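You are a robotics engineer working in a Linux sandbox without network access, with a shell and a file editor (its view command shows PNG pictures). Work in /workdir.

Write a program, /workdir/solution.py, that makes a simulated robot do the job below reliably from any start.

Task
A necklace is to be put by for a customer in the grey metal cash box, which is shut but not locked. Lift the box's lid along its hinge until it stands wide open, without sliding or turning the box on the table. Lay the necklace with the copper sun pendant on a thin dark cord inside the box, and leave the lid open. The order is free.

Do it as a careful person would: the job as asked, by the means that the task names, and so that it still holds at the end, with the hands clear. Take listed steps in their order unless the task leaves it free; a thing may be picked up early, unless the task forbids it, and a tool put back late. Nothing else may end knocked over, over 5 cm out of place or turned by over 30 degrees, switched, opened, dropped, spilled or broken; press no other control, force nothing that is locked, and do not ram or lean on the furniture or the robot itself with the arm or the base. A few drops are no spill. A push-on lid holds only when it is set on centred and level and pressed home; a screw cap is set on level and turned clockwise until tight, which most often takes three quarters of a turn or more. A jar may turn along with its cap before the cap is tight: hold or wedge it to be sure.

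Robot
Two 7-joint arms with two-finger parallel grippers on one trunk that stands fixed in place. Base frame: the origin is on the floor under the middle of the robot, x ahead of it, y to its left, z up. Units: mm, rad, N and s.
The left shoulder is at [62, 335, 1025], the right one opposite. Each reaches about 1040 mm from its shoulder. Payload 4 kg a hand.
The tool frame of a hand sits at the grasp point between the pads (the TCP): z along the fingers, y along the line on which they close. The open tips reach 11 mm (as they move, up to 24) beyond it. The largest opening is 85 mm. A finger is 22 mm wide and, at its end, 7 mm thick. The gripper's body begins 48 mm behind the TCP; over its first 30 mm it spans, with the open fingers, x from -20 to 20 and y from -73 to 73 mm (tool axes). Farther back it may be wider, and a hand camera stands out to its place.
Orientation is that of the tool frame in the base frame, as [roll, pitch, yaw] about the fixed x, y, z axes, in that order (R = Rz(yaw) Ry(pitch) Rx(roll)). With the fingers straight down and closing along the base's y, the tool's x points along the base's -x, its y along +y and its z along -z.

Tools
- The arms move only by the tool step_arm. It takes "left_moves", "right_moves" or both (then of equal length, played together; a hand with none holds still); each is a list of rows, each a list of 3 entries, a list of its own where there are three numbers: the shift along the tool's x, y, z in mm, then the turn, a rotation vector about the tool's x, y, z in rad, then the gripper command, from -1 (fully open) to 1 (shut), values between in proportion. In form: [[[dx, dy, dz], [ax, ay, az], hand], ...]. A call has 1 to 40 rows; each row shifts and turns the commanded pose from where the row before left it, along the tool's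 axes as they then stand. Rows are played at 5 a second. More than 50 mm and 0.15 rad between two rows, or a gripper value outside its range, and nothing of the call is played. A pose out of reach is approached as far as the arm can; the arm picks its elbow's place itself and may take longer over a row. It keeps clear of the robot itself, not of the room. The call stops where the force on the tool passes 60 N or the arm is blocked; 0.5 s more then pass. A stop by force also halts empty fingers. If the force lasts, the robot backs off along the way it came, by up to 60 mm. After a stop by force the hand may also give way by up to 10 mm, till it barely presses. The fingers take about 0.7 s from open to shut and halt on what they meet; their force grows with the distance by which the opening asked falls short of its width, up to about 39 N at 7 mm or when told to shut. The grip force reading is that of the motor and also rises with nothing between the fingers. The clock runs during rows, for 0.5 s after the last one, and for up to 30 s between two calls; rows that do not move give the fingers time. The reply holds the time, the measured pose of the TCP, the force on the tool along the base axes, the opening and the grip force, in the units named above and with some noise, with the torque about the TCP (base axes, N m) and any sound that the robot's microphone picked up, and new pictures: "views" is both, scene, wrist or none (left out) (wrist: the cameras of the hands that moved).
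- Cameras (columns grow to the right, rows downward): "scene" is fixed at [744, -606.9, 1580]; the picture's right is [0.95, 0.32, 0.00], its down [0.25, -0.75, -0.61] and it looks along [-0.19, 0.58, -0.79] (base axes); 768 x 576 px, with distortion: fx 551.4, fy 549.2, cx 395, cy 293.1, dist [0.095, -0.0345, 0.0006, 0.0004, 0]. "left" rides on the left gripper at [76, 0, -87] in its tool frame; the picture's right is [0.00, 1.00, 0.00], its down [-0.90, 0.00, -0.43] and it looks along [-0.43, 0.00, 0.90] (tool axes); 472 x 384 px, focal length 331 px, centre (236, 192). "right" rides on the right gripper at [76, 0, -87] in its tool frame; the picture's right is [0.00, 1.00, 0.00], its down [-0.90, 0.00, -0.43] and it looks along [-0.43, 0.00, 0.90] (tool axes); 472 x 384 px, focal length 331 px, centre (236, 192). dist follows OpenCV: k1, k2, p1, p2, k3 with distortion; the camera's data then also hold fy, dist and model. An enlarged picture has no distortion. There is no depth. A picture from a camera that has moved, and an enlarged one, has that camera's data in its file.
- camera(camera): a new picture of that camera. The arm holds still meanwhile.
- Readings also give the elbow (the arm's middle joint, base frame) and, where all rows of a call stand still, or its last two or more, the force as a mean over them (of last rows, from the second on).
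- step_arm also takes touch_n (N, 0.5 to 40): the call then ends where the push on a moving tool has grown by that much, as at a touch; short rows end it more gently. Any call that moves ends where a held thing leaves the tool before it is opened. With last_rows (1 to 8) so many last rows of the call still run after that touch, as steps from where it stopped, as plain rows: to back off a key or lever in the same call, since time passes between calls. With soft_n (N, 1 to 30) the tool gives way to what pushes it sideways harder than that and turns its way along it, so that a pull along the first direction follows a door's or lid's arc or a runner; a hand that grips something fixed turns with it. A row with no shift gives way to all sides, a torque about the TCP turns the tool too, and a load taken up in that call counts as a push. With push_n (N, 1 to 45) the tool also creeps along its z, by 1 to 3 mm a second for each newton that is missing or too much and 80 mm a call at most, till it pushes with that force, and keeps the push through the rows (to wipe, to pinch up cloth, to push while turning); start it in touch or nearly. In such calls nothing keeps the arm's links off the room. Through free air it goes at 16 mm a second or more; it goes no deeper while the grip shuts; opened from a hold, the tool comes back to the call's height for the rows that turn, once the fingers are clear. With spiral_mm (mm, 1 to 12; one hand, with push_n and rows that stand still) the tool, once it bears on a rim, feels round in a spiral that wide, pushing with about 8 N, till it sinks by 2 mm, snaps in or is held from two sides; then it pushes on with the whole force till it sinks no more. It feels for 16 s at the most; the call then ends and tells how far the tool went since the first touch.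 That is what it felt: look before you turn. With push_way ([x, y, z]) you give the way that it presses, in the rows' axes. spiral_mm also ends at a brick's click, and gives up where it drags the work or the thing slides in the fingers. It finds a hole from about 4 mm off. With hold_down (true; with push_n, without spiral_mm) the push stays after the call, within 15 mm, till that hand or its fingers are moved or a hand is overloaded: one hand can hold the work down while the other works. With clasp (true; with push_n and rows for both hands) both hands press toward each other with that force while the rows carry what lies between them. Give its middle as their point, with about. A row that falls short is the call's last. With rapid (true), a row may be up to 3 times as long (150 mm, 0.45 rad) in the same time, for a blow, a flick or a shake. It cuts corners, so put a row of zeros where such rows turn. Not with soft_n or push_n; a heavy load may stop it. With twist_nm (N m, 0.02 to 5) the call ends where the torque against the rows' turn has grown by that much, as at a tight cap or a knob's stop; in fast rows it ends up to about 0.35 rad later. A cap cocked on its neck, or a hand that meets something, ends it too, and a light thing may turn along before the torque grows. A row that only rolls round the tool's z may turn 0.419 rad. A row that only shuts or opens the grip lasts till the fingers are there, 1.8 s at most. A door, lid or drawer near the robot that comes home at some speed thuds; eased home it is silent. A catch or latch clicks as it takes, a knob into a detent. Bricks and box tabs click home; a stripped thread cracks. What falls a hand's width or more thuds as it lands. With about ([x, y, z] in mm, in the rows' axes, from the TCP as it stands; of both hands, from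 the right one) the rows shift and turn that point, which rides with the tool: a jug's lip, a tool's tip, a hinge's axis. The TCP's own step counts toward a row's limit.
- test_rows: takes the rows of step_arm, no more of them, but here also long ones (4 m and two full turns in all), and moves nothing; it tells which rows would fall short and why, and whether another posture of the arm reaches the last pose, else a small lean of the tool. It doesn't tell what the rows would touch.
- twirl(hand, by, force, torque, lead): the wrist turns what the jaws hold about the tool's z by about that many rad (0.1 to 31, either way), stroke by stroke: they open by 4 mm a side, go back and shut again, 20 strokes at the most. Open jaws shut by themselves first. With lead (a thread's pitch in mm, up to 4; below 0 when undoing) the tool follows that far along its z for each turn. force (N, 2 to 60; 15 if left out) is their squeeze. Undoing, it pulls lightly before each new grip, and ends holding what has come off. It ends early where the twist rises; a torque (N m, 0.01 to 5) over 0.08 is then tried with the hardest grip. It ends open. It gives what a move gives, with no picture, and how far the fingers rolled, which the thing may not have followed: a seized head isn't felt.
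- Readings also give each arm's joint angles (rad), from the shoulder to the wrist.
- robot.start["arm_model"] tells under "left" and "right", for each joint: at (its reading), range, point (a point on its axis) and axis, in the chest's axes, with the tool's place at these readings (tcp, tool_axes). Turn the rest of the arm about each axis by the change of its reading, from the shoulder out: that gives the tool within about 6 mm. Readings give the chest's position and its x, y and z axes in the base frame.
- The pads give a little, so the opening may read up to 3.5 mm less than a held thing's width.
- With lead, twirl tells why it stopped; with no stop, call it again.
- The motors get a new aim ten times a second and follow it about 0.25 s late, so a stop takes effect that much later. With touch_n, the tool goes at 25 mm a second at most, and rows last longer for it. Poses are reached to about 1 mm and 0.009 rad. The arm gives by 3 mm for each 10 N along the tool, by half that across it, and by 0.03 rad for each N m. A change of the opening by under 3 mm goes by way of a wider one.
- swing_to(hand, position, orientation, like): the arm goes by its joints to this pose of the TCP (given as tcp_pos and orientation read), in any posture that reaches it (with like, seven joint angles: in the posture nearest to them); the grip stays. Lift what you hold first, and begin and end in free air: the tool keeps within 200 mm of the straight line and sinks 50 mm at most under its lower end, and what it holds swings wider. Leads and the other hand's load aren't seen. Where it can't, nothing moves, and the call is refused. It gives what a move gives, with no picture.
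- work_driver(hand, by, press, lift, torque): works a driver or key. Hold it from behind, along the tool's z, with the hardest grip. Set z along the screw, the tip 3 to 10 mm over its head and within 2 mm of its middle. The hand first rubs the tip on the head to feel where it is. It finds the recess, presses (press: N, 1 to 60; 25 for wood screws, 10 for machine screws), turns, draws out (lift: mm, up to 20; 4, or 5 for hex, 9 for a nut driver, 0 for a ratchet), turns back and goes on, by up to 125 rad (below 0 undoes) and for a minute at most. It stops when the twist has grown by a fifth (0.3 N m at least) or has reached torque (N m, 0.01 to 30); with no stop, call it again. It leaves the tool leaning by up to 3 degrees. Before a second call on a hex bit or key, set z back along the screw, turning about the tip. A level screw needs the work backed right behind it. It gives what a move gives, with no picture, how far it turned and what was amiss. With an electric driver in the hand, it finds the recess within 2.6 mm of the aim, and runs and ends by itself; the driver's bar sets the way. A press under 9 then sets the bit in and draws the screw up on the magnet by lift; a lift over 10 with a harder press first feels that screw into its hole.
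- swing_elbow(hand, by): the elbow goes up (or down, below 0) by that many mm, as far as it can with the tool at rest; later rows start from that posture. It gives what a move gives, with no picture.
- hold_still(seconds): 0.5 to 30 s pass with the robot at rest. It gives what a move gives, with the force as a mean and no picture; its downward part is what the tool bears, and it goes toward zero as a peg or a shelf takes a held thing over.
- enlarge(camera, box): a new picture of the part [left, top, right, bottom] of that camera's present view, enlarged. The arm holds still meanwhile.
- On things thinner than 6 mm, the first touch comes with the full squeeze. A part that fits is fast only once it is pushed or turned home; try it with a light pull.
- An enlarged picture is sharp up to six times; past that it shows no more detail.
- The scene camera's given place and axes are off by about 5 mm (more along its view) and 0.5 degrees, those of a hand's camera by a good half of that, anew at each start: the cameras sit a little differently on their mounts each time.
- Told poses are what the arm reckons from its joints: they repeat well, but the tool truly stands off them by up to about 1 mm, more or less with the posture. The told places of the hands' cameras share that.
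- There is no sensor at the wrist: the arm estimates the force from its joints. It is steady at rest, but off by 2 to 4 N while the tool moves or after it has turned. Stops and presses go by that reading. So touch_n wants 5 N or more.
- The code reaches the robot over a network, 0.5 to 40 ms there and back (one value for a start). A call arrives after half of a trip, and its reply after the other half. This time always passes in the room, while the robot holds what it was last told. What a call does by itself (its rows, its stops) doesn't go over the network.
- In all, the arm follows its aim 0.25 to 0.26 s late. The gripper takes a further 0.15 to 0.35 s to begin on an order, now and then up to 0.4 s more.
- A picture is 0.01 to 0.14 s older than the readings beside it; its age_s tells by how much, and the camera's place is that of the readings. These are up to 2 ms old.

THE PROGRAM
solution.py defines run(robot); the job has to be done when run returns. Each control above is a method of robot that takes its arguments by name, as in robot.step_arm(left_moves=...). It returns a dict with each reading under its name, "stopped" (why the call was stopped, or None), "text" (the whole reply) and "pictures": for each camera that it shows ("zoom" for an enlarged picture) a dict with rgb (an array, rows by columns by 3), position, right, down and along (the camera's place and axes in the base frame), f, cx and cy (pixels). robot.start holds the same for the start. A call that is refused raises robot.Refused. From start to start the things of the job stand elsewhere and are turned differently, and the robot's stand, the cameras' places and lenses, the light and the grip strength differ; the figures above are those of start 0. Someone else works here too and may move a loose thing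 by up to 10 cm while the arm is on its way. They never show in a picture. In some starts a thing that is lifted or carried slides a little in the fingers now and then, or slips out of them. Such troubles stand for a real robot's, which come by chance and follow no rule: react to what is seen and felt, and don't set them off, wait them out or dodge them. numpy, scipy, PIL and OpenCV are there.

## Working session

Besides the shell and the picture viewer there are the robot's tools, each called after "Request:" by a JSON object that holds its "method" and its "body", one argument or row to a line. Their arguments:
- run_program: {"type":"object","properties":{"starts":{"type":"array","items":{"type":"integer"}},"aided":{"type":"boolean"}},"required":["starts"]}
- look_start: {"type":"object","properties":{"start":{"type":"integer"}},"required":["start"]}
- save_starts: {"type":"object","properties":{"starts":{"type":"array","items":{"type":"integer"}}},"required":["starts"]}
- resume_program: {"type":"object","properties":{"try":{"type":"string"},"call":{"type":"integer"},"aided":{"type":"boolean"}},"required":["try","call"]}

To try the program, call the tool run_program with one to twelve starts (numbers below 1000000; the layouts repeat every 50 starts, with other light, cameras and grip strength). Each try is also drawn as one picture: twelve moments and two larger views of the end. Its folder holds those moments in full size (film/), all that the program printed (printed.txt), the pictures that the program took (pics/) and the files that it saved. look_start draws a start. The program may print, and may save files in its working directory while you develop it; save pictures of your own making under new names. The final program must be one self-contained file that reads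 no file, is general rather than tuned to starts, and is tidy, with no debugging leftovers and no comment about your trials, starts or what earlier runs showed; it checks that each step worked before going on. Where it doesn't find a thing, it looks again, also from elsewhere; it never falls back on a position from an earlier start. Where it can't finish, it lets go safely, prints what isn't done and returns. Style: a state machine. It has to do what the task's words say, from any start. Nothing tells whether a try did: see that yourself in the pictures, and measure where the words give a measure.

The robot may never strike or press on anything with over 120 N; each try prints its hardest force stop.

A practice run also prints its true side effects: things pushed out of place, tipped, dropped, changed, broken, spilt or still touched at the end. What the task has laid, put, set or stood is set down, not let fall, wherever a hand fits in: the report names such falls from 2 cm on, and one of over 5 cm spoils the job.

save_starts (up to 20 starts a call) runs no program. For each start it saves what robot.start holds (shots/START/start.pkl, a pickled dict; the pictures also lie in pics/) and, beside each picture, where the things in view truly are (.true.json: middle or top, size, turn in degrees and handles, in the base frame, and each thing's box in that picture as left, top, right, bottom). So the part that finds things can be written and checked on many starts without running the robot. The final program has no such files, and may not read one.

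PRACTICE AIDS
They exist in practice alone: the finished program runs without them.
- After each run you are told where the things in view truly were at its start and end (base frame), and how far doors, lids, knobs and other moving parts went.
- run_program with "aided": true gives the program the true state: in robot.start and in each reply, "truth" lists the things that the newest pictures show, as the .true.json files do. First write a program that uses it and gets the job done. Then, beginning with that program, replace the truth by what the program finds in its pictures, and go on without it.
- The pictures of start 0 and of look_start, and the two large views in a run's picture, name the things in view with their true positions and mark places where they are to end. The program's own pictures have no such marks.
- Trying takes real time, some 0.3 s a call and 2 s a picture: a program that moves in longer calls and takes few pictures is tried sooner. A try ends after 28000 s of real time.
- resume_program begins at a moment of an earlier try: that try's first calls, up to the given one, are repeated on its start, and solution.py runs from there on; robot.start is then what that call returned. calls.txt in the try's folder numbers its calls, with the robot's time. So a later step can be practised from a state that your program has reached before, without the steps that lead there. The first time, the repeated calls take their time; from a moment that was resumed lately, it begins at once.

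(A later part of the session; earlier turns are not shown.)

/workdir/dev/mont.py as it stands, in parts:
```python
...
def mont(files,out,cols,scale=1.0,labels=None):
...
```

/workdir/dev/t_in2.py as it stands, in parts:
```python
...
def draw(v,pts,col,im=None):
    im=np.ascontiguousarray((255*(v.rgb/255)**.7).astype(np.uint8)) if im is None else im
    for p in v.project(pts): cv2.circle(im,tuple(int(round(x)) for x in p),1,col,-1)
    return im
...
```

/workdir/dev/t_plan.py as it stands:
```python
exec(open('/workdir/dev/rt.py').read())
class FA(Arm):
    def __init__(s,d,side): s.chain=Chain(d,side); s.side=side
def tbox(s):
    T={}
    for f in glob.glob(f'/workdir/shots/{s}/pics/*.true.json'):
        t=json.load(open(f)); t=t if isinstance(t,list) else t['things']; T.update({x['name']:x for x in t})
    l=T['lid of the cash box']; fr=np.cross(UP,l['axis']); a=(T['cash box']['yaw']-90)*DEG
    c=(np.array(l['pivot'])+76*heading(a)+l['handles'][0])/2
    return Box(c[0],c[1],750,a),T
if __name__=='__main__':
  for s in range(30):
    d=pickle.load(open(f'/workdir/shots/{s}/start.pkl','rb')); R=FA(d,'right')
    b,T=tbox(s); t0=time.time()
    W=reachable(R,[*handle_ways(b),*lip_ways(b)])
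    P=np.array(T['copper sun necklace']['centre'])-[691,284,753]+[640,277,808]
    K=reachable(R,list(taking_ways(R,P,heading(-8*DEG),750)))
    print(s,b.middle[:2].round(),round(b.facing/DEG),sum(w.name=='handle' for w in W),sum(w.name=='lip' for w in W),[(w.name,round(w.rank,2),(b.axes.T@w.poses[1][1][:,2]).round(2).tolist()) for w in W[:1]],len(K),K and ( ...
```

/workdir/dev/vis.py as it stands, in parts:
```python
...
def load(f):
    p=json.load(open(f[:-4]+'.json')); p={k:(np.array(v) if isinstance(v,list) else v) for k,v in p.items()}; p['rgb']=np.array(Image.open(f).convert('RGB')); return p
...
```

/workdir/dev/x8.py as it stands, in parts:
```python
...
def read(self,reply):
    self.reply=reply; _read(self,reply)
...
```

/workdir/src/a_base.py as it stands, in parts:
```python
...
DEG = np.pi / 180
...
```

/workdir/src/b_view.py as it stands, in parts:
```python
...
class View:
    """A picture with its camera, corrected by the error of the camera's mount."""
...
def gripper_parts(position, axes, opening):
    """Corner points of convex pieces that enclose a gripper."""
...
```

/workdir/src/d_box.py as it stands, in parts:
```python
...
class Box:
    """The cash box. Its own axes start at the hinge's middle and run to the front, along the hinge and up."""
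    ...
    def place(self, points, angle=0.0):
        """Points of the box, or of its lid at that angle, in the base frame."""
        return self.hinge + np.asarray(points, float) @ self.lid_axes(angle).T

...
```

```bash
cd /workdir; cat src/h_job.py
```

```text
# ---------------------------------------------------------------- the job

OVER_THE_LID = TABLE + 340.0
MOST_VISITS = 12
MOST_SETBACKS = 6
MOST_SEATINGS = 3


def squeezes_cord(arm):
    return 1.0 < arm.opening < 6.0


def first_of(ways, trouble):
    if not ways:
        raise Failed(trouble)
    return ways[0]


class Job:
    """The state machine. Each state is a method that returns the next state, or None at the end.

    The right hand opens the box and lays the necklace; the left hand picks it up and passes it on.
    """

    def __init__(self, robot):
        self.robot = robot
        self.left, self.right = Arm(robot, 'left'), Arm(robot, 'right')
        self.box = self.box_view = self.necklace = self.way = None
        self.lid, self.crowded = 0.0, 0.0
        self.holding = self.carried = self.laid = False
        self.visits = Counter()

    def run(self):
        state = self.find_box
        while state and self.visits[state] < MOST_VISITS:
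            self.visits[state] += 1
            try:
                state = state()
            except (Failed, self.robot.Refused) as trouble:
                print(f'{state.__name__}: {trouble}')
                state = self.recover
        if not self.lid_open():
            print('Not done: the lid was not seen standing wide open.')
        if not self.laid:
            print('Not done: the necklace was not seen lying in the box.')

    # helpers

    def lid_open(self):
        return self.lid > 92 * DEG

    def scene(self):
        picture = self.robot.camera(camera='scene')['pictures']['scene']
        return View(picture, hands=[gripper_parts(*arm.pose, arm.opening) for arm in (self.left, self.right)])

    def look(self, arm):
        return arm.look([self.left if arm is self.right else self.right])

    @staticmethod
    def hover(arm, spot, offset):
        """Bring the open hand's camera to that offset from a spot of the table."""
        arm.width = OPEN
        arm.travel(arm.viewing_pose(np.append(spot[:2], TABLE), offset), OVER_THE_LID)

    @staticmethod
    def search_spots(arm):
        """Spots that cover the table within an arm's reach, beginning straight ahead of it."""
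        inward = -np.sign(arm.chain.shoulder[1]) * LEFT
        return [arm.chain.shoulder + ahead * AHEAD + aside * inward
                for ahead, aside in ((660, 0), (620, 280), (620, -250), (850, 0))]

    def spot_necklace(self, view, middle, reach):
        """The necklace in the left camera's present view, borne out by an enlarged picture; or None."""
        for guess in necklace_guesses(view, middle, reach)[:3]:
            point = guess.at(PINCH_AT)[0]
            for necklace in necklace_guesses(self.left.enlarged(view, point, 100), point, 150)[:1]:
                if necklace.score > 2.12:
                    return necklace
        return None

    def release(self, opening):
        """Let the cradled necklace go where the right hand has lowered it."""
        self.holding, self.right.trail = False, []
        self.right.grip(opening)
        self.right.move(shedding_poses(self.right.aim))

    # states

    def find_box(self):
        """See where the box and its lid stand, and go on with whatever is still to do."""
        guess = self.box or box_guesses([self.look(self.right), self.scene()], Box.WALL + Box.LID - 1)[0]
        self.hover(self.left, self.search_spots(self.left)[0], 420 * UP)
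        for spot in [guess.middle] + self.search_spots(self.right):
            for height in (460, 420) if self.box else (420, 450):
                self.hover(self.right, spot, height * UP)
                view = self.look(self.right)
                box, lid, share = see_box(view, self.box)
                if share > (0.6 if lid else 0.7) and np.linalg.norm((box.middle - spot)[:2]) < 60:
                    if self.box and box.offset(self.box) > 10:
                        print(f'find_box: the box stands {box.offset(self.box):.0f} mm from where it was')
                    self.box, self.box_view, self.lid = box, view, lid
                    if not self.lid_open():
                        return self.approach_lid
                    return self.check_inside if self.carried else self.find_necklace
                if share < 0.45:
                    break
                spot = box.middle
        raise Failed('the cash box was not found')

    def approach_lid(self):
        """Bring the hand before the handle or the lip, and see from there that the box still stands in place."""
        arm = self.right
        ways = reachable(arm, [*handle_ways(self.box, self.lid), *lip_ways(self.box, self.lid)])
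        tried = self.visits[self.approach_lid] - 1
        for way in (ways[tried:] + ways[:tried])[:5]:
            arm.width = way.opening
            arm.travel(way.poses[0], OVER_THE_LID if self.lid else TABLE + 250, way.posture)
            view = self.look(arm)
            box = fit_box([view, self.box_view], self.box, self.lid)
            if way.name == 'lip' and not self.lid:
                in_place = edge_share(view, box, self.lid) > 0.3 and brass_evidence(view, box) > 0.1
            else:
                in_place = edge_share(view, box, self.lid) > 0.4
            if not in_place or box.offset(self.box) > 6:
                raise Failed('the box is not where it was')
            way.poses = box.carried(way.poses, self.box)
            if arm.can_follow(way.poses):
                self.box, self.way = box, way
                return self.lift_handle if way.name == 'handle' else self.lift_lip
        raise Failed('no way to lift the lid is in reach')

    def lift_handle(self):
        """The grip is light, and loose once a pad bears the handle, so that it cannot drag the box."""
        arm, poses = self.right, self.way.poses
        arm.move(poses[1:2], step=15, touch_n=10)
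        if not self.lid:
            arm.grip(4.0, rows=4, pressing=True)
            if not 5.5 < arm.opening < 12:
                raise Failed('the handle is not between the fingers')
            arm.move(poses[2:11], step=12, pressing=True)
        arm.grip(15.0, pressing=True)
        arm.move(poses[2 if self.lid else 11:], step=12)
        arm.trail = []
        return self.find_box

    def lift_lip(self):
        """One finger bears the lid until it is past upright."""
        arm, poses = self.right, self.way.poses
        arm.move(poses[1:2], step=15, touch_n=10)
        arm.move(poses[2:8], step=4, pressing=True)
        arm.move(poses[8:], step=12)
        arm.trail = []
        return self.find_box

    def find_necklace(self):
        """Look for the necklace from above, spot by spot."""
        for spot in self.search_spots(self.left):
            self.hover(self.left, spot, (420 - 25 * (self.visits[self.find_necklace] - 1)) * UP)
            view = self.look(self.left)
            self.necklace = self.spot_necklace(view, spot, 330)
            if self.necklace:
                caution = (1, 2, 1.5)[self.visits[self.pinch_cord] % 3]
                self.crowded = caution * crowding(view, *self.necklace.at(PINCH_AT))
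                return self.approach_cord
        raise Failed('the necklace was not found')

    def approach_cord(self):
        """Bring both hands near the cord, and see from there that it still lies in place."""
        pinch, take = picking_ways(self.left, self.right, self.box, self.necklace, self.crowded)
        self.left.travel(pinch.poses[0], TABLE + 200, pinch.posture)
        self.right.width = take.opening
        self.right.travel(take.poses[0], OVER_THE_LID, take.posture)
        point = self.necklace.at(PINCH_AT)[0]
        found = first_of(necklace_guesses(self.look(self.left), point, 200), 'the necklace is gone')
        if max(np.linalg.norm(found.sun - self.necklace.sun), np.linalg.norm(found.at(PINCH_AT)[0] - point)) > 15:
            raise Failed('the necklace is not where it was')
        self.necklace = found
        return self.pinch_cord

    def pinch_cord(self):
        """Feel for the table, shut the pads' corners on the cord and raise it."""
        pinch, self.way = picking_ways(self.left, self.right, self.box, self.necklace, self.crowded)
        arm, poses = self.left, pinch.poses
        arm.width = pinch.opening
        arm.move(poses[1:2], step=25)
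        arm.move(poses[2:3], step=10)
        for _ in range(3):
            arm.attempt(poses[3:4], step=3, touch_n=5)
            if (arm.pose[0] + arm.pose[1] @ PAD_CORNER)[2] < TABLE + 1.5:
                break
            arm.grip(9.0)
        arm.attempt([arm.shifted(-2.5 * UP)], pressing=True)
        arm.grip(SHUT, pressing=True)
        for part in (poses[4:5], poses[5:]):
            arm.move(part, step=8, turn=0.1)
            if not squeezes_cord(arm):
                raise Failed('the cord is not between the fingers')
        return self.take_over

    def take_over(self):
        """The left hand lets go only once the right camera shows the cord behind the right pads."""
        giver, taker = self.left, self.right
        taker.move(self.way.poses[1:], step=22)
        taker.grip(SHUT, rows=4)
        for _ in range(2):
            if squeezes_cord(taker):
                taker.grip(10.0)
                taker.move([taker.shifted(6 * taker.aim[1][:, 2])])
                taker.grip(SHUT)
        if not cord_in_hand(self.look(taker), taker.pose):
            raise Failed('the right hand has not got the cord')
        giver.grip(20.0)
        self.holding, giver.trail, taker.trail = True, [], []
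        back = -giver.aim[1][:, 2]
        giver.move([giver.shifted(40 * UP + 30 * back), giver.shifted(120 * UP + 60 * back + 180 * LEFT)])
        giver.trail = []
        toward_sun = taker.shifted(-50 * taker.aim[1][:, 0])
        taker.move([taker.raised(toward_sun, TABLE + height) for height in (130, 210)], step=15)
        taker.trail = []
        return self.carry

    def carry(self):
        """Bring the necklace over the box, and see that the box stands open below it."""
        self.carried = True
        self.right.move(carrying_poses(self.right, self.box), step=30, turn=0.1)
        self.right.trail = []
        box, lid, share = see_box(self.look(self.right), self.box)
        if share < 0.5 or not lid:
            raise Failed('the open box is not under the hand')
        self.lid = lid
        if box.offset(self.box) > 8:
            self.box = box
            return self.carry
        return self.see_it_hang

    def see_it_hang(self):
        """The left camera finds how the pendant hangs, from three sides."""
        arm, watcher = self.right, self.left
        hold, tail = arm.pose[0] + arm.pose[1] @ CRADLE, unit(arm.pose[1][:, 0] * [1, 1, 0])
        target, views = hold - 90 * tail - 60 * UP, []
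        toward = unit((watcher.chain.shoulder - target) * [1, 1, 0])
        watcher.width, shift = OPEN, (-10, 0, 12)[self.visits[self.see_it_hang] % 3]
        for bearing, height in ((-50, 110), (-30, 170), (-8, 110)):
            offset = 240 * rotation(UP * (bearing + shift) * DEG) @ toward + height * UP
            watcher.travel(watcher.viewing_pose(target, offset), OVER_THE_LID)
            views.append(watcher.enlarged(watcher.look(), target, 110))
        sun = hanging_sun(views, hold, tail)
        if sun is None:
            raise Failed('the necklace does not hang from the hand')
        self.hover(watcher, self.search_spots(watcher)[0], 420 * UP)
        lid = Box.WIDE_OPEN if self.lid_open() else self.lid
        ways = laying_ways(arm, self.box, lid, (sun - hold) @ hanging_axes(arm.pose[1]))
        self.way = first_of(reachable(arm, ways, arm.posture), 'no way into the box is in reach')
        return self.lay_down

    def lay_down(self):
        """Lower the necklace to the box's floor, let go and draw the hand out."""
        arm, poses = self.right, self.way.poses
        arm.move(poses[:-4], step=20, turn=0.1)
        arm.move(poses[-4:], step=8)
        self.release(self.way.opening)
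        arm.move([arm.shifted(60 * UP), poses[-5], poses[-6]], step=25)
        arm.trail = []
        return self.find_box

    def check_inside(self):
        """Look into the box from two sides."""
        views = []
        for side in (-1, 1):
            self.hover(self.right, self.box.middle, 380 * UP + side * 55 * self.box.axes[:, 0])
            views.append(self.look(self.right))
        self.necklace, self.laid = necklace_in_box(views, self.box)
        if not self.necklace:
            print('check_inside: the necklace is not in the box')
            return self.find_necklace
        return None if self.laid or self.visits[self.seat_necklace] >= MOST_SEATINGS else self.seat_necklace

    def seat_necklace(self):
        """Draw in a necklace that does not lie wholly on the floor."""
        arm = self.right
        ways = seating_ways(arm, self.box, self.necklace)
        way = first_of(reachable(arm, ways), 'the cord in the box is out of reach')
        arm.width = way.opening
        arm.travel(way.poses[0], OVER_THE_LID, way.posture)
        arm.move(way.poses[1:2], step=25)
        arm.move(way.poses[2:3], step=8)
        arm.grip(SHUT)
        arm.move(way.poses[3:6], step=6, turn=0.06)
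        arm.grip(way.opening)
        arm.move(way.poses[6:], step=25)
        arm.trail = []
        return self.find_box

    def recover(self):
        """Undo what the hands had begun, then try again or give up."""
        self.right.retrace()
        self.left.retrace()
        worn_out = self.visits[self.recover] > MOST_SETBACKS
        if self.holding:
            return self.carry if self.visits[self.carry] % 3 and not worn_out else self.put_aside
        return None if worn_out else self.find_box

    def put_aside(self):
        """Set a necklace that cannot be laid in the box down on the table."""
        arm = self.right
        ways = putting_aside_ways(arm, self.box, self.look(arm))
        way = first_of(reachable(arm, ways, arm.posture), 'there is no room to put the necklace down')
        arm.move(way.poses[:2], step=20, turn=0.1)
        arm.move(way.poses[2:], step=8)
        self.release(way.opening)
        arm.move(way.poses[1::-1], step=25)
        arm.trail = []
        return self.recover


def run(robot):
    Job(robot).run()
```

```bash
cd /workdir; cat src/a_base.py src/b_view.py src/c_arm.py
```

```text
"""Open the cash box and lay the copper sun necklace in it.

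The right hand finds the box by its edges and raises the lid along the hinge's arc, by the handle or by the lip.
The left hand finds the necklace by its pendant and cord, pinches the cord up and passes it to the right hand,
which lowers it into the box and looks whether all of it lies there. The class Job holds the states.

Units are mm, rad and N, in the robot's base frame unless said otherwise.
"""
import itertools
from collections import Counter
from dataclasses import dataclass
from functools import cached_property

import cv2
import numpy as np
from scipy.optimize import least_squares
from scipy.spatial.transform import Rotation

AHEAD, LEFT, UP = np.eye(3)
DEG = np.pi / 180


# ---------------------------------------------------------------- geometry

def unit(v):
    v = np.asarray(v, float)
    return v / np.maximum(np.linalg.norm(v, axis=-1, keepdims=True), 1e-9)


def rotation(vector):
    return cv2.Rodrigues(np.array(vector, float))[0]


def rotation_vector(matrix):
    return Rotation.from_matrix(matrix).as_rotvec()


def heading(angle):
    return np.array([np.cos(angle), np.sin(angle), 0.0])


def tool_frame(z, x):
    """Tool axes with the fingers along z and the camera on the side of x."""
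    z = unit(z)
    x = unit(x - z * np.dot(x, z))
    return np.column_stack([x, np.cross(z, x), z])


def finger_reach(opening):
    """How far the fingertips stand beyond the TCP; they swing on 57 mm links."""
    return np.sqrt(57.15 ** 2 - (opening / 2 - 6) ** 2) - 33.0


# ---------------------------------------------------------------- pictures

def sample(image, pixels):
    """The image's values at the pixels; zero outside of it."""
    flat = np.asarray(pixels, np.float32).reshape(-1, 2)
    rows = np.pad(flat, ((0, 512 - len(flat) % 512), (0, 0))).reshape(-1, 512, 2)
    values = cv2.remap(image, rows, None, cv2.INTER_LINEAR).reshape((-1,) + image.shape[2:])
    return values[:len(flat)].reshape(np.shape(pixels)[:-1] + image.shape[2:])


class View:
    """A picture with its camera, corrected by the error of the camera's mount."""

    def __init__(self, picture, mount=None, hands=()):
        self.picture = picture
        self.rgb = np.asarray(picture['rgb'], np.float32)
        self.size = np.array(self.rgb.shape[1::-1])
        self.focal = np.array([picture['f'], picture.get('fy', picture['f'])])
        self.centre = np.array([picture['cx'], picture['cy']]) - 0.5
        self.hands = hands
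        self.log = np.log(self.rgb + 12)
        self.remount(np.zeros(6) if mount is None else mount)

    def remount(self, mount):
        axes = np.array([self.picture[k] for k in ('right', 'down', 'along')], float)
        self.position = np.asarray(self.picture['position'], float) + mount[:3] @ axes
        self.axes = rotation(mount[3:]).T @ axes

    def depth(self, points):
        return (points - self.position) @ self.axes[2]

    def project(self, points):
        local = (np.asarray(points, float) - self.position) @ self.axes.T
        flat = local[..., :2] / np.maximum(local[..., 2:], 1.0)
        if 'dist' in self.picture:
            k1, k2, p1, p2, k3 = self.picture['dist']
            x, y = flat[..., 0], flat[..., 1]
            r = np.minimum(x * x + y * y, 1.5)
            gain = 1 + r * (k1 + r * (k2 + r * k3))
            flat = np.stack([x * gain + 2 * p1 * x * y + p2 * (r + 2 * x * x),
                             y * gain + p1 * (r + 2 * y * y) + 2 * p2 * x * y], -1)
        return self.centre + self.focal * flat

    def at_height(self, points, height):
        """The points moved along their lines of sight to that height."""
        rays = points - self.position
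        return self.position + rays * (height - self.position[2]) / rays[..., 2:]

    @cached_property
    def free(self):
        """1 where no gripper hides the room."""
        mask = np.ones(self.rgb.shape[:2], np.uint8)
        for part in itertools.chain(*self.hands):
            seen = part[self.depth(part) > 15]
            if len(seen) > 2:
                cv2.fillConvexPoly(mask, cv2.convexHull(self.project(seen).round().astype(np.int32)), 0)
        return cv2.erode(mask, np.ones((5, 5), np.uint8), borderValue=0).astype(np.float32)

    @cached_property
    def white(self):
        """The logarithmic colour of the table, which is the brightest thing in view."""
        colours = self.log[self.free > 0]
        return np.median(colours[colours.sum(1) >= np.percentile(colours.sum(1), 80)], 0)

    @cached_property
    def tint(self):
        return self.log - self.white

    def outline(self, lines, spacing):
        """Points on the visible outline of lines (from, to, radius, outward), and the outward way there."""
        points, outward = [], []
        for start, end, radius, side in lines:
            count = max(2, int(np.linalg.norm(end - start) / spacing + 0.01))
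            along = start + np.outer((np.arange(count) + 0.5) / count, end - start)
            normal = unit(np.cross(end - start, start - self.position))
            normal = normal if normal @ side >= 0 else -normal
            points.append(along + radius * normal)
            outward.append(np.tile(np.concatenate([normal, unit(end - start)]), (count, 1)))
        return np.vstack(points), np.vstack(outward)

    def edge_pixels(self, points, ways):
        """Pixels of outline points, and the outline's outward normal in the picture."""
        pixels = self.project(points)
        normals = unit(self.project(points + ways[:, 3:]) - pixels)[:, ::-1] * [1, -1]
        sign = np.sum((self.project(points + ways[:, :3]) - pixels) * normals, 1)
        return pixels, normals * np.where(sign < 0, -1, 1)[:, None]

    def find_edges(self, pixels, normals, reach, brighter_outside=False):
        """The strongest step within reach along each normal: its pixel and its strength."""
        steps = np.arange(-reach - 1, reach + 1.01, 0.5)
        tangents = normals[:, ::-1] * [1, -1]
        grid = (pixels[:, None, None] + steps[None, :, None, None] * normals[:, None, None]
                + np.array([-1.5, 0, 1.5])[None, None, :, None] * tangents[:, None, None])
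        profile = sample(self.rgb, grid).mean((2, 3))
        rise = profile[:, 4:] - profile[:, :-4]
        rise = np.maximum(rise, 0) if brighter_outside else np.abs(rise)
        best = np.clip(rise.argmax(1), 1, rise.shape[1] - 2)
        low, top, high = (rise[np.arange(len(rise)), best + k] for k in (-1, 0, 1))
        fine = np.clip((high - low) / np.maximum(2 * (2 * top - low - high), 1e-3), -1, 1)
        strength = np.where(top >= np.maximum(low, high), top / (profile.mean(1) + 15), 0)
        return pixels + (steps[best + 2] + 0.5 * fine)[:, None] * normals, strength


def finger_lines(position, axes, opening):
    """The edges of the two pads that a hand's own camera sees against the room."""
    tip, lines = finger_reach(opening), []
    for side in (-1, 1):
        inner, outer = side * opening / 2, side * (opening / 2 + 7)
        lines += [((6.5, inner, tip), (-6.5, inner, tip), 0, (0, -side, 1)),
                  ((-10, inner, tip - 5), (-10, inner, tip - 28), 0, (-1, -side, 0)),
                  ((7.8, inner + side, tip - 3), (7.8, outer - side, tip - 3), 3, (1, 0, 1))]
    return [(position + axes @ a, position + axes @ b, radius, axes @ out) for a, b, radius, out in lines]


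def gripper_parts(position, axes, opening):
    """Corner points of convex pieces that enclose a gripper."""
    tip, half, parts = finger_reach(opening), opening / 2, []
    for side in (-1, 1):
        pad = [(half - 0.5, tip + 0.5), (half + 8, tip + 0.5), (half + 8, tip - 40), (half - 0.5, tip - 40)]
        back = [(half, tip - 8), (half + 8, tip - 8), (half + 15, tip - 16), (half + 20, tip - 40), (half, tip - 40)]
        links = [(half, tip - 36), (half + 22, tip - 34), (half / 2 + 54, -45), (half / 2 + 54, -60), (half / 2, -60)]
        for shape, width in ((pad, 11.5), (back, 9), (links, 20)):
            parts.append([(x, side * y, z) for x in (-width, width) for y, z in shape])
    return [position + np.array(part) @ axes.T for part in parts]


def fit_mount(shots):
    """The error of a hand camera's mount, from where the pads show in (view, pad edges) pairs."""
    first, lines = shots[0]
    shade = cv2.GaussianBlur(np.mean([view.log.mean(2) for view, _ in shots], 0), (0, 0), 1.5)
    slope = np.dstack(np.gradient(shade)[::-1])
    first.remount(np.zeros(6))
    points, ways = first.outline(lines, 1.0)
    normals = first.edge_pixels(points, ways)[1]
    shifts = np.array(list(itertools.product(np.arange(-8, 8.1, 0.8), repeat=3)))
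    rise = (sample(slope, first.project(points - (shifts @ first.axes)[:, None])) * normals).sum(2)
    mount = np.append(shifts[np.tanh(rise / 0.1).sum(1).argmax()], np.zeros(3))
    for reach in (3, 2):
        found = []
        for view, lines in shots:
            view.remount(mount)
            pixels, normals = view.edge_pixels(*view.outline(lines, 1.0))
            edges, strength = view.find_edges(pixels, normals, reach, brighter_outside=True)
            found.append((edges, normals, np.clip(strength / 0.4, 0, 1)))

        def misfit(guess):
            terms = [guess / [2.5, 2.5, 3.5, 0.002, 0.002, 0.004]]
            for (view, lines), (edges, normals, weight) in zip(shots, found):
                view.remount(guess)
                off = ((view.project(view.outline(lines, 1.0)[0]) - edges) * normals).sum(1)
                terms.append(weight * np.arcsinh(off / 0.3) * 0.6 / np.sqrt(len(shots)))
            return np.concatenate(terms)

        mount = least_squares(misfit, mount, x_scale=[1, 1, 1, 0.01, 0.01, 0.01]).x
    return mount


# ---------------------------------------------------------------- arms

HAND_LENGTH = 310.0        # from the wrist's centre to the TCP
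OPEN, SHUT = 85.0, 0.0


class Failed(Exception):
    """A step did not work out."""


class Chain:
    """The kinematics of one arm, for many postures at once."""

    def __init__(self, start, side):
        model = start['arm_model'][side]
        origin, chest = np.array(start['chest position']), np.array(start['chest axes'])
        self.rest, self.limits = np.array(model['at']), np.array(model['range']).T
        self.points, self.axes = model['point'] @ chest + origin, unit(model['axis'] @ chest)
        self.tcp, self.tool = model['tcp'] @ chest + origin, (model['tool_axes'] @ chest).T
        self.shoulder = self.points[1]

    def forward(self, postures):
        """TCP, tool axes, and a point and the axis of each joint."""
        turn, shift, points, axes = np.eye(3)[None], np.zeros((len(postures), 3)), [], []
        for point, axis, angles in zip(self.points, self.axes, (postures - self.rest).T):
            points.append(turn @ point + shift)
            turn = turn @ Rotation.from_rotvec(np.outer(angles, axis)).as_matrix()
            axes.append(turn @ axis)
            shift = points[-1] - turn @ point
        return turn @ self.tcp + shift, turn @ self.tool, np.stack(points, 1), np.stack(axes, 1)

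    def solve(self, postures, positions, tools, rounds):
        """Postures for the poses, drawn away from the joints' limits, and the room that they leave."""
        low, high = self.limits
        for _ in range(rounds):
            tcp, tool, points, axes = self.forward(postures)
            error = np.hstack([(positions - tcp) / 300, rotation_vector(tools @ tool.swapaxes(1, 2))])
            jacobian = np.dstack([np.cross(axes, tcp[:, None] - points) / 300, axes]).swapaxes(1, 2)
            inverse = np.linalg.solve(jacobian @ jacobian.swapaxes(1, 2) + 1e-3 * np.eye(6), jacobian)
            share = (2 * postures - low - high) / (high - low)
            wish = -0.3 * share * [0, 0, 1, 0, 0.2, 0, 0] - 0.15 * share ** 7
            rest = error - np.einsum('nij,nj->ni', jacobian, wish)
            step = wish + np.einsum('nij,ni->nj', inverse, rest)
            postures = np.clip(postures + step / np.maximum(1, 2 * np.abs(step).max(1, keepdims=True)), low, high)
        room = np.minimum(postures - low - [0, 0, 0, 0.15, 0, 0, 0], high - postures).min(1)
        return postures, room - 10 * np.maximum(np.linalg.norm(error, axis=1) - 0.015, 0)

    def rate(self, paths, posture=None):
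        """For each path of poses: the least room (rad) to a joint's limit, and the posture to begin in."""
        seeds = [posture] if posture is not None else [
            (self.rest[0], 0.7, 0, 1.4, 0, bend, roll) for bend in (1.0, -0.7) for roll in (-2, 0, 2)]
        postures, room, first = np.tile(seeds, (len(paths), 1)), np.inf, None
        for poses in zip(*paths):
            positions, tools = (np.repeat(part, len(seeds), 0) for part in zip(*poses))
            postures, here = self.solve(postures, positions, tools, 25 if first is None else 6)
            room = np.minimum(room, here)
            first = postures if first is None else first
        ease = (np.minimum(room, 0.3) - 0.02 * np.abs(first[:, [2, 4]]).sum(1)).reshape(len(paths), -1)
        best = ease.argmax(1) + len(seeds) * np.arange(len(paths))
        return room[best], first[best]

    def within_reach(self, position, tool, longest=690.0):
        """The pose, leant about the TCP as little as lets the wrist be neither too near nor too far."""
        line = position - self.shoulder
        span = np.linalg.norm(line)
        wrist = np.linalg.norm(line - HAND_LENGTH * tool[:, 2])
        now, wanted = (np.arccos(np.clip((span ** 2 + HAND_LENGTH ** 2 - d ** 2) / (2 * span * HAND_LENGTH), -1, 1))
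                       for d in (wrist, np.clip(wrist, 390, longest)))
        return position, rotation(unit(np.cross(line, tool[:, 2])) * (wanted - now)) @ tool


def distance(first, last):
    """How far two poses are apart; a hundredth of a radian counts as a millimetre."""
    return max(np.linalg.norm(last[0] - first[0]), 100 * np.linalg.norm(rotation_vector(first[1].T @ last[1])))


def between(first, last, step, turn):
    """Poses that lead from the first to the last in steps no longer than given."""
    shift, swing = last[0] - first[0], rotation_vector(first[1].T @ last[1])
    count = max(1, int(np.ceil(max(np.linalg.norm(shift) / step, np.linalg.norm(swing) / turn))))
    return [(first[0] + shift * k / count, first[1] @ rotation(swing * k / count)) for k in range(1, count + 1)]


class Arm:
    """One arm: its latest readings, its moves and its camera."""

    def __init__(self, robot, side):
        self.robot, self.side, self.chain = robot, side, Chain(robot.start, side)
        self.read(robot.start)
        self.aim, self.width = self.pose, OPEN
        self.trail = []        # poses and openings since the hand was last free of the work
        self.shots, self.mount = [], np.zeros(6)
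        picture = self.look().picture
        self.eye = (picture['position'] - self.pose[0]) @ self.pose[1]
        self.gaze = picture['along'] @ self.pose[1]

    def read(self, reply):
        self.stopped = reply['stopped']
        reading = {key[len(self.side) + 1:]: value for key, value in reply.items() if key.startswith(self.side)}
        self.pose = np.array(reading['tcp_pos']), Rotation.from_euler('xyz', reading['orientation']).as_matrix()
        self.posture = np.array(reading['joint angles'])
        self.opening = reading['opening']

    def rows(self, poses, step=40.0, turn=0.14):
        """Pairs of a row for step_arm and the pose that it leads to."""
        rows, (position, tool) = [], self.aim
        for goal in poses:
            for pose in between((position, tool), goal, step, turn):
                shift, swing = (pose[0] - position) @ tool, rotation_vector(tool.T @ pose[1])
                rows.append(([shift.tolist(), swing.tolist(), 1 - 2 * self.width / OPEN], pose))
                position, tool = pose
        return rows

    def can_follow(self, poses):
        """Whether the robot itself finds the poses in reach from where it stands."""
        rows = [row for row, _ in self.rows(poses, 400, 1.0)]
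        try:
            return 'every row is in reach' in self.robot.test_rows(**{self.side + '_moves': rows})['text']
        except self.robot.Refused:
            return False

    def attempt(self, poses, step=40.0, turn=0.14, pressing=False, **options):
        """Go through the poses; tells whether the last was reached without a stop.

        A hand that ends up pressing on something stands a little off its aim, and keeps that aim.
        """
        rows = self.rows(poses, step, turn)
        for first in range(0, len(rows), 40):
            moves, aims = zip(*rows[first:first + 40])
            self.read(self.robot.step_arm(**{self.side + '_moves': list(moves)}, **options))
            passed = [self.aim, *aims]
            offs = [distance(self.pose, aim) for aim in passed]
            self.trail += [(aim, self.width) for aim in passed[:np.argmin(offs) + 1]]
            self.aim = self.pose if self.stopped or offs[-1] > (12 if pressing else 1.8) else aims[-1]
            if self.stopped or offs[-1] > 12:
                return False
        return True

    def move(self, poses, step=40.0, turn=0.14, **options):
        if not self.attempt(poses, step, turn, **options):
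            raise Failed(f'the {self.side} arm stopped: {self.stopped or "out of reach"}')

    def shifted(self, shift):
        return self.aim[0] + shift, self.aim[1]

    def grip(self, width, rows=3, pressing=False):
        self.width = width
        self.attempt([self.aim] * rows, pressing=pressing)

    def retrace(self):
        """Undo an unfinished step: go back along the trail, with the opening that the fingers had there."""
        for width, steps in itertools.groupby(self.trail[::-1], key=lambda step: step[1]):
            self.grip(width)
            self.attempt([pose for pose, _ in steps], step=15)
        self.trail = []

    def raised(self, pose, height):
        """The pose lifted to the height, within reach."""
        return self.chain.within_reach(pose[0] + UP * max(0, height - pose[0][2]), pose[1])

    def swing(self, pose, posture):
        """Go through free air to the pose, ending in the posture."""
        way = between(self.aim, pose, 80, 0.3)
        reached = self.posture[None]
        for position, tool in way:
            reached = self.chain.solve(reached, position[None], tool[None], 6)[0]
        if np.abs(reached - posture).max() < 0.6 and self.can_follow([pose]) and self.attempt([pose]):
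            if np.abs(self.posture - posture).max() < 1.0:
                return
        try:
            self.read(self.robot.swing_to(hand=self.side, position=pose[0].tolist(), like=posture.tolist(),
                                          orientation=Rotation.from_matrix(pose[1]).as_euler('xyz').tolist()))
        except self.robot.Refused as refusal:
            if not self.can_follow([pose]):
                raise Failed(f'the {self.side} arm cannot get there: {refusal}') from refusal
        self.aim = self.pose
        if self.stopped:
            raise Failed(f'the {self.side} arm stopped: {self.stopped}')
        self.move([pose])

    def travel(self, pose, height, posture=None):
        """With an empty hand, rise to the height, go over the pose and come down to it."""
        over = self.raised(pose, height)
        if posture is None:
            room, postures = self.chain.rate([[over, pose]])
            if room[0] < 0:
                raise Failed(f'the {self.side} arm cannot reach {pose[0].round()}')
        else:
            postures = self.chain.solve(posture[None], over[0][None], over[1][None], 12)[0]
        far = np.linalg.norm(pose[0] - self.aim[0]) > 150 or np.abs(postures[0] - self.posture).max() > 1.0
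        height = height if far else min(height, pose[0][2])
        try:
            if self.aim[0][2] < height - 20:
                self.move([self.raised(self.aim, height)])
            if far:
                self.swing(over, postures[0])
            self.move([pose])
        finally:
            self.trail = []

    def viewing_pose(self, target, offset):
        """The pose with the camera at that offset from the target, looking at it from beyond the hand."""
        outward = unit((target - self.chain.shoulder) * [1, 1, 0])
        tool = tool_frame(-offset, outward + 5 * UP) @ tool_frame(self.gaze, AHEAD).T
        return self.chain.within_reach(target + offset - tool @ self.eye, tool)

    def look(self, others=()):
        """A new view from the hand's camera; the first ones with open fingers also fix its mount."""
        picture = self.robot.camera(camera=self.side)['pictures'][self.side]
        if self.opening > 80 and len(self.shots) < 4:
            self.shots.append((View(picture), finger_lines(*self.pose, self.opening)))
            self.mount = fit_mount(self.shots)
        return View(picture, self.mount, [gripper_parts(*arm.pose, arm.opening) for arm in (self, *others)])

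    def enlarged(self, view, point, reach):
        """The part of the present view within reach of the point, enlarged."""
        half = view.size * np.clip(reach * view.focal[1] / max(view.depth(point), 1) / view.size[1], 0.09, 0.45)
        middle = np.clip(view.project(point), half, view.size - half)
        box = np.concatenate([middle - half, middle + half]).round().astype(int).tolist()
        close = View(self.robot.enlarge(camera=self.side, box=box)['pictures']['zoom'], self.mount, view.hands)
        close.white = view.white
        return close
```

```bash
cd /workdir; cat src/d_box.py src/e_seebox.py; cat dev/x8.py dev/dbg.py dev/build.sh; cat dev/t_in2.py | head -60
```

```text
# ---------------------------------------------------------------- the cash box

TABLE = 750.0              # the height of its top
WORK_MIDDLE, WORK_RADIUS = (750, -200), 480        # a circle round all the table that the right hand can work on
EDGE_RADIUS = 2.0          # of the box's rounded edges


class Box:
    """The cash box. Its own axes start at the hinge's middle and run to the front, along the hinge and up."""

    DEPTH, HALF, WALL, LID, FLOOR = 151.0, 125.0, 55.0, 25.5, 3.0
    BAR = np.array([76.0, 0.0, 44.0])
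    WIDE_OPEN = 100 * DEG

    def __init__(self, x, y, table, facing):
        self.values = np.array([x, y, table, facing])
        self.middle, self.table, self.facing = self.values[:3], table, facing
        self.axes = rotation(UP * facing)
        self.hinge = self.middle + self.axes @ [-76, 0, self.WALL]

    def lid_axes(self, angle):
        return self.axes @ rotation(-LEFT * angle)

    def place(self, points, angle=0.0):
        """Points of the box, or of its lid at that angle, in the base frame."""
        return self.hinge + np.asarray(points, float) @ self.lid_axes(angle).T

    def local(self, points, angle=0.0):
        return (points - self.hinge) @ self.lid_axes(angle)

    def turned_round(self):
        return Box(*self.values + [0, 0, 0, np.pi])

    def beyond_walls(self, points):
        """How far outside of the box the points lie, seen from above; below zero inside."""
        return (np.abs((points - self.middle) @ self.axes)[..., :2] - [self.DEPTH / 2, self.HALF]).max(-1)

    def offset(self, other):
        """How far a corner lies from where the other has it."""
        corners = list(itertools.product((0, self.DEPTH), (-self.HALF, self.HALF), (0,)))
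        return np.linalg.norm((self.place(corners) - other.place(corners))[:, :2], axis=1).max()

    def carried(self, poses, other):
        """Poses that were planned at the other box, moved along to this one."""
        return [(self.place(other.local(position)), self.axes @ other.axes.T @ tool) for position, tool in poses]

    def clearance(self, points, angle):
        """The distance of each point from the walls and from the lid at that angle."""
        def outside(local, low, high):
            beyond = np.maximum(np.array(low) - local, local - high)
            return np.linalg.norm(np.maximum(beyond, 0), axis=1) + np.minimum(beyond.max(1), 0)

        local = self.local(points)
        walls = np.hypot(outside(local[:, :2], (1, -self.HALF), (self.DEPTH, self.HALF)), np.maximum(local[:, 2], 0))
        lid = outside(self.local(points, angle), (1, -self.HALF, 0), (self.DEPTH, self.HALF, self.LID))
        return np.minimum(walls, lid)


def box_blocks(angle):
    """The box as blocks: (lid angle, lowest corner, highest corner)."""
    low, high = np.array([1, -Box.HALF, -Box.WALL]), np.array([Box.DEPTH, Box.HALF, Box.LID])
    if angle < 2 * DEG:
        return [(0.0, low, high)]
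    return [(0.0, low, high * [1, 1, 0]), (angle, low * [1, 1, 0], high)]


def in_sight(view, box, angle, points):
    """Which points neither the box nor a gripper hides."""
    seen = (sample(view.free, view.project(points)) > 0.99) & (view.depth(points) > 30)
    for tilt, low, high in box_blocks(angle):
        eye = box.local(view.position, tilt)
        rays = box.local(points, tilt) - eye + 1e-9
        near, far = (low + 1.5 - eye) / rays, (high - 1.5 - eye) / rays
        enter, leave = np.minimum(near, far).max(1), np.maximum(near, far).min(1)
        seen &= ~((enter < leave) & (enter < 1) & (leave > 0))
    return seen


def box_edges(view, box, angle):
    """Visible points of the box's edges in its own axes, their ways for edge_pixels, and their weights."""
    found = []
    for tilt, low, high in box_blocks(angle):
        eye = box.local(view.position, tilt)
        for along, signs in itertools.product(range(3), itertools.product((-1, 1), repeat=2)):
            out = np.insert(signs, along, 0)
            start = np.where(out > 0, high, low)
            facing = np.sum((eye - start) * out > 0)
            if facing:
                radius = EDGE_RADIUS if out[2] == 0 or start[2] > 1 else 0.0
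                start = start - out * radius * (1 if facing == 1 else 0.3)
                run = np.eye(3)[along]
                ends = box.place([start + 5 * run, start + run * (high - low - 5)], tilt)
                line = (*ends, radius if facing == 1 else 0, box.lid_axes(tilt) @ out)
                points, ways = view.outline([line], 5.0)
                found.append(np.column_stack([points, ways, np.full(len(points), 1.0 if facing == 1 else 0.4)]))
    found = np.vstack(found)
    found = found[in_sight(view, box, angle, found[:, :3])]
    return box.local(found[:, :3]), found[:, 3:9], found[:, 9]


def edge_support(view, box, angle):
    """How much of the box's edges shows as a step in the picture, and how much of them is in sight."""
    local, ways, weights = box_edges(view, box, angle)
    if not len(local):
        return np.zeros(2)
    strength = view.find_edges(*view.edge_pixels(box.place(local), ways), 2)[1]
    return np.array([weights @ np.clip(strength / 0.1 - 0.3, 0, 1), weights.sum()])


def edge_share(view, box, angle):
    found, sighted = edge_support(view, box, angle)
    return found / (sighted + 10)


def fit_box(views, box, angle):
    """The box moved onto the edges that the views show."""
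    first = np.array([*box.middle[:2], TABLE, box.facing])
    for reach in (10, 5, 2.5):
        marks = []
        for view in views:
            local, ways, weights = box_edges(view, box, angle)
            if len(local):
                pixels, normals = view.edge_pixels(box.place(local), ways)
                edges, strength = view.find_edges(pixels, normals, reach)
                marks.append((view, local, edges, normals, weights * np.clip(strength / 0.2 - 0.15, 0, 1)))

        def misfit(values):
            terms = [(values - first) / [30, 30, 0.5, 0.3]]
            for view, local, edges, normals, weights in marks:
                off = ((view.project(Box(*values).place(local)) - edges) * normals).sum(1)
                terms.append(weights * off / np.sqrt(1 + (3 * off / reach) ** 2) ** 0.8)
            return np.concatenate(terms)

        box = Box(*least_squares(misfit, box.values, x_scale=[1, 1, 1, 0.01], max_nfev=12).x)
    return box


def box_guesses(views, height, middle=WORK_MIDDLE, reach=WORK_RADIUS, count=6):
    """Likely poses of the box within reach of the point, by its outline in the views laid flat at that height."""
    cell, size = 2.5, round((reach + 140) / 1.25)
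    offsets = (np.arange(size) - size / 2) * cell
    flat = middle + np.dstack(np.meshgrid(offsets, offsets))
    layers = []
    for view in views:
        pixels = view.project(np.dstack([flat, np.full((size, size), TABLE + height)]))
        shade = cv2.GaussianBlur(sample(view.log, pixels).mean(2), (0, 0), 1.0)
        free = cv2.erode(sample(view.free, pixels), np.ones((5, 5), np.uint8))
        layers.append((*np.gradient(shade)[::-1], free))
    bare = sum(free * (0.5 - np.tanh(np.hypot(dx, dy) / 0.03)) for dx, dy, free in layers)
    deep, long, guesses = round(75 / cell), round(Box.HALF / cell), []
    for facing in np.arange(0, 180, 3):
        turn = cv2.getRotationMatrix2D((size / 2, size / 2), float(facing), 1)

        def summed(image, width, height):
            return cv2.blur(cv2.warpAffine(image.astype(np.float32), turn, (size, size)), (width, height))

        def steps(normal):
            return sum(free * (np.tanh(np.abs(dx * normal[0] + dy * normal[1]) / 0.04) - 0.35)
                       for dx, dy, free in layers)

        sides = summed(steps(heading(facing * DEG)), 3, 2 * long + 1)
        ends = summed(steps(heading((facing + 90) * DEG)), 2 * deep + 1, 3)
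        score = (np.roll(sides, deep, 1) + np.roll(sides, -deep, 1)
                 + 0.7 * (np.roll(ends, long, 0) + np.roll(ends, -long, 0))
                 + 4 * summed(bare, 2 * deep - 7, 2 * long - 7))
        score[np.hypot(*np.meshgrid(offsets, offsets)) > reach] = -9
        for _ in range(3):
            row, column = np.unravel_index(score.argmax(), score.shape)
            place = middle + rotation(UP * facing * DEG)[:2, :2] @ [offsets[column], offsets[row]]
            guesses.append((score[row, column], Box(*place, TABLE, facing * DEG)))
            cv2.circle(score, (int(column), int(row)), 6, -9.0, -1)
    chosen = []
    for _, box in sorted(guesses, key=lambda guess: -guess[0]):
        if len(chosen) < count and all(box.offset(other) > 14 for other in chosen):
            chosen.append(box)
    return chosen


def brass_evidence(view, box):
    """How well the brass key, lip and hinges of the shut box show where this pose has them."""
    yellow = view.log[..., 1] - view.log[..., 2] - 0.5 * np.abs(view.log[..., 0] - view.log[..., 1] - 0.1)
    parts = [([(r, a, -16) for r in (170, 174, 178) for a in (-4, 0, 4)], 24, 1.0),
             ([(155, a, 5) for a in range(-24, 25, 6)], 62, 0.6)]
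    parts += [([(-1, side * 66 + a, 0) for a in range(-12, 13, 3)], 40, 0.3) for side in (-1, 1)]
    total = 0.0
    for points, aside, weight in parts:
        rows = [box.place(points + LEFT * shift) for shift in (0, -aside, aside)]
        seen = np.all([in_sight(view, box, 0, row) for row in rows], 0)
        here, left, right = (sample(yellow, view.project(row)) for row in rows)
        total += weight * np.mean(seen * (np.clip((here - np.maximum(left, right)) / 0.15, 0, 1) - 0.3))
    return total


def lid_angle(view, box):
    """The angle at which the lid's edges show best. A lid that is less than half open falls shut."""
    angles = np.append(0, np.arange(46, 101, 1.5)) * DEG
    return angles[np.argmax([edge_support(view, box, angle) @ [1, -0.5] for angle in angles])]


def see_box(view, known):
    """The box that best explains the view, its lid's angle, and the share of its edges that were found."""
    def best(guesses):
        boxes = [(fit_box([view], guess, angle), angle) for guess, angle in guesses]
        box = max(boxes, key=lambda fit: edge_support(view, *fit) @ [1, -0.6])[0]
        angle = lid_angle(view, box) if known else 0.0
        return box, angle, edge_share(view, box, angle)

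    guesses = [(known, angle) for angle in (Box.WIDE_OPEN, lid_angle(view, known))] if known else []
    box, angle, share = best(guesses) if known else (None, 0.0, 0.0)
    if share < 0.7:
        guesses += [(guess, 0.0) for guess in box_guesses([view], Box.WALL + Box.LID - 1)]
        for guess in box_guesses([view], Box.WALL, known.middle[:2], 120, 16) if known else []:
            guesses.append((min(guess, guess.turned_round(), key=known.offset), Box.WIDE_OPEN))
        box, angle, share = best(guesses)
    if angle == 0:
        lead = brass_evidence(view, box) - brass_evidence(view, box.turned_round())
        box, share = box if lead > 0 else box.turned_round(), min(share, 0.5 + abs(lead) / 2)
    return box, angle, share
import pickle
_read=Arm.read
def read(self,reply):
    self.reply=reply; _read(self,reply)
Arm.read=read
class T(Job):
    def approach_lid(self):
        arm=self.right; ways=reachable(arm,lip_ways(self.box,0.)); data=[]
        def state():
            r=self.robot.camera(camera='right'); t=truth(r); l=t.get('lid of the cash box',{})
            return r['pictures']['right'],[v for v in l.values() if isinstance(v,(int,float))][0],l
        for n,way in enumerate(ways[:3]):
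            arm.width=way.opening; arm.travel(way.poses[0],TABLE+250,way.posture)
            l=state()[2]; ax=np.cross(UP,l['axis']); ax*=np.sign(ax@self.box.axes[:,0]); c=(np.array(l['pivot'])+76*self.box.axes[:,0]+l['handles'][0])/2
            box=fit_box([self.look(arm),self.box_view],self.box,0.); poses=box.carried(way.poses,self.box)
            if not arm.can_follow(poses): continue
            print('way',round(way.rank,2),np.round(poses[1][1][:,2]@box.axes,2),np.round(poses[1][1][:,0]@box.axes,2),'err',np.round(((box.middle-c)@box.axes)[:2],1),end=' ')
            for out in (0,1.5,3,4.5,7) if n<2 else (0,7):
                P=[(p+out*box.axes[:,0],R) for p,R in poses]
                arm.move(P[1:2],step=15); arm.move(P[2:8],step=4,pressing=True)
                pic,a,_=state(); print(f'| {out}: {a} {arm.opening}',end=' ')
                data.append((pic,arm.mount,arm.pose,arm.opening,box.values,a))
                arm.move(P[6:0:-1],step=6)
            print(); arm.move(poses[:1])
        pickle.dump(data,open('lip.pkl','wb')); self.laid=True; self.lid=2
def run(robot):
    prep(robot); T(robot).run()


# ---- dev only
np.set_printoptions(suppress=True,precision=1,linewidth=170)
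MODEL={'left': {'at': [0.3276, 0.37874, -0.35849, 1.18351, 0.12985, 1.60047, 2.48099], 'range': [[-3.05433, 3.05433], [-2.19911, 2.19911], [-3.05433, 3.05433], [0.03491, 2.53073], [-3.05433, 3.05433], [-2.04204, 2.04204], [-3.05433, 3.05433]], 'point': [[60.0, 330.0, -128.4], [61.7, 335.1, 0.0], [137.4, 316.1, 195.5], [207.2, 286.1, 391.8], [368.1, 153.6, 398.9], [451.7, 88.7, 402.1], [451.7, 88.4, 234.6]], 'axis': [[0.0, 0.0, -1.0], [0.3217, 0.9468, 0.0], [0.3502, -0.119, 0.9291], [0.6099, 0.7818, -0.1297], [0.7905, -0.6117, 0.0303], [0.6119, 0.7909, -0.0003], [0.0003, -0.0005, -1.0]], 'tcp': [451.7, 88.4, 92.6], 'tool_axes': [[-1.0, -0.0021, -0.0003], [-0.0021, 1.0, -0.0006], [0.0003, -0.0005, -1.0]]}, 'right': {'at': [0.49794, 0.40771, 0.93427, 1.52175, -0.33074, 1.37864, -2.68135], 'range': [[-3.05433, 3.05433], [-2.19911, 2.19911], [-3.05433, 3.05433], [0.03491, 2.53073], [-3.05433, 3.05433], [-2.04204, 2.04204], [-3.05433, 3.05433]], 'point': [[60.0, -330.0, -128.4], [62.6, -334.7, 0.0], [138.9, -300.5, 193.1], [214.5, -255.0, 384.2], [400.2, -340.3, 342.5], [493.4, -386.4, 322.3], [493.6, -386.3, 154.9]], 'axis': [[0.0, 0.0, 1.0], [-0.4777, 0.8785, 0.0], [-0.3484, -0.1894, -0.918], [0.3646, 0.8749, -0.3189], [-0.8796, 0.436, 0.1905], [0.4441, 0.896, -0.0002], [-0.0003, 0.0003, 1.0]], 'tcp': [493.6, -386.3, 12.8], 'tool_axes': [[-1.0, -0.0001, -0.0003], [-0.0001, 1.0, -0.0003], [0.0003, -0.0003, -1.0]]}}
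def prep(robot):
    robot.start.setdefault('arm_model',MODEL)
def truth(rep):
    return {x['name']:x for x in rep.get('truth') or []}
def say(tag,*arms):
    print(tag,*[f'| {a.side[0]} p{a.pose[0]} e{a.pose[0]-a.aim[0]} w{a.opening} gf{a.squeeze} q{a.posture} {(a.stopped or "")[24:60]}' for a in arms])
def side(job,point,factor=3):
    v=job.scene() if not hasattr(job,'_sv') else job._sv; job._sv=v
    half=v.size/factor/2; m=np.clip(v.project(point),half,v.size-half)
    job.robot.enlarge(camera='scene',box=np.concatenate([m-half,m+half]).round().astype(int).tolist())
def profile(job,name):
    L,R=job.left,job.right
    c=R.pose[0]+R.pose[1]@CRADLE; a=unit(R.pose[1][:,0]*[1,1,0]); v=job.look(L)
    S,H=np.meshgrid(np.arange(-160,160,.8),np.arange(40,-160,-.8))
    im=np.ascontiguousarray(sample(v.rgb,v.project(c+S[...,None]*a+H[...,None]*UP)).astype(np.uint8))
    for s in range(-160,160,20):
        for h in range(-160,40,20): cv2.circle(im,(int((s+160)/.8),int((40-h)/.8)),2 if s%100==0 and h%100==0 else 0,(0,255,255),-1)
    cv2.imwrite(f'o{name}.png',im[...,::-1])
def note(*a):
    print('  ',*[x if isinstance(x,str) else np.round(np.asarray(x,float),2 if np.abs(x).max()<10 else 1).tolist() for x in a if np.size(x)])
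cd /workdir; cat src/*.py dev/dbg.py "$@" > solution.py; python3 -m py_compile solution.py
exec(open('/workdir/dev/t_plan.py').read().split("if __name__")[0])
sys.path.insert(0,'/workdir/dev'); from mont import mont
def lv(f,s,w=85):
    p=loadpic(f); return View(p,run_mount(f),[gripper_parts(*toolpose(p),w)])
def draw(v,pts,col,im=None):
    im=np.ascontiguousarray((255*(v.rgb/255)**.7).astype(np.uint8)) if im is None else im
    for p in v.project(pts): cv2.circle(im,tuple(int(round(x)) for x in p),1,col,-1)
    return im
def note(*a): print(*[np.round(x,2) if not isinstance(x,str) else x for x in a])
if __name__=='__main__':
  ims=[];lab=[]
  for arg in sys.argv[1:]:
    d,_,ns=arg.partition(':'); s=int(d.split('start')[1]); fs=[f'/workdir/runs/{d}/pics/{n}_right.png' for n in ns.split(',')] if ns else sorted(glob.glob(f'/workdir/runs/{d}/pics/*right.png'))[-2:]
    b,_=tbox(s%50); vs=[lv(f,s) for f in fs]; b=fit_box(vs,b,Box.WIDE_OPEN); t0=time.time()
    n,ok=necklace_in_box(vs,b); print(arg,round(time.time()-t0,1),n is not None,ok)
    for v in vs: ims.append(draw(v,n.cord[n.clarity>.4] if n else np.zeros((1,3)),(255,0,0))); lab.append(arg)
  mont(ims,'/tmp/m.png',4,.8,lab)
```

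```bash
cd /workdir; cat > dev/t_lip.py <<'EOF'
exec(open('/workdir/dev/t_in2.py').read().split("\nif __name__")[0])
import pickle
D=[]
for f in sorted(glob.glob('/workdir/runs/*/lip.pkl')):
    for pic,mount,pose,op,bv,a in pickle.load(open(f,'rb')):
        D.append((f.split('/')[-2],View(pic,mount,[gripper_parts(*pose,op)]),Box(*bv),a))
if __name__=='__main__':
    ims=[];lab=[]
    for n,v,b,a in D[::2]:
        im=None
        for ang,col in ((0,(255,0,0)),(7.5,(0,255,0))):
            im=draw(v,b.place([(155,s,5) for s in range(-24,25,6)],ang*DEG),col,im)
        ims.append(im);lab.append(f'{n[-6:]} {a}')
    mont(ims,'/tmp/m.png',6,.62,lab)
    print([(n[-6:],a) for n,v,b,a in D])
EOF
python3 dev/t_lip.py
```

```text
[('330019', 7.6), ('330019', 7.5), ('330019', -0.0), ('330019', -0.0), ('330019', -0.0), ('330019', 7.9), ('330019', 7.4), ('330019', -0.0), ('330019', -0.0), ('330019', -0.0), ('330019', 6.7), ('330019', -0.0), ('340001', 7.8), ('340001', 7.2), ('340001', -0.0), ('340001', -0.0), ('340001', -0.0), ('340001', 7.5), ('340001', -0.0), ('340001', -0.0), ('340001', -0.0), ('340001', -0.0), ('340001', 7.5), ('340001', -0.0), ('350013', 7.4), ('350013', -0.0), ('350013', -0.0), ('350013', -0.0), ('350013', -0.0), ('350013', 6.5), ('350013', -0.0), ('350013', -0.0), ('350013', -0.0), ('350013', -0.0), ('350013', -0.0), ('350013', -0.0), ('360007', 8.0), ('360007', 7.5), ('360007', 6.8), ('360007', -0.0), ('360007', -0.0), ('360007', 8.1), ('360007', 7.7), ('360007', 7.3), ('360007', -0.0), ('360007', -0.0), ('360007', 7.9), ('360007', -0.0)]
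```

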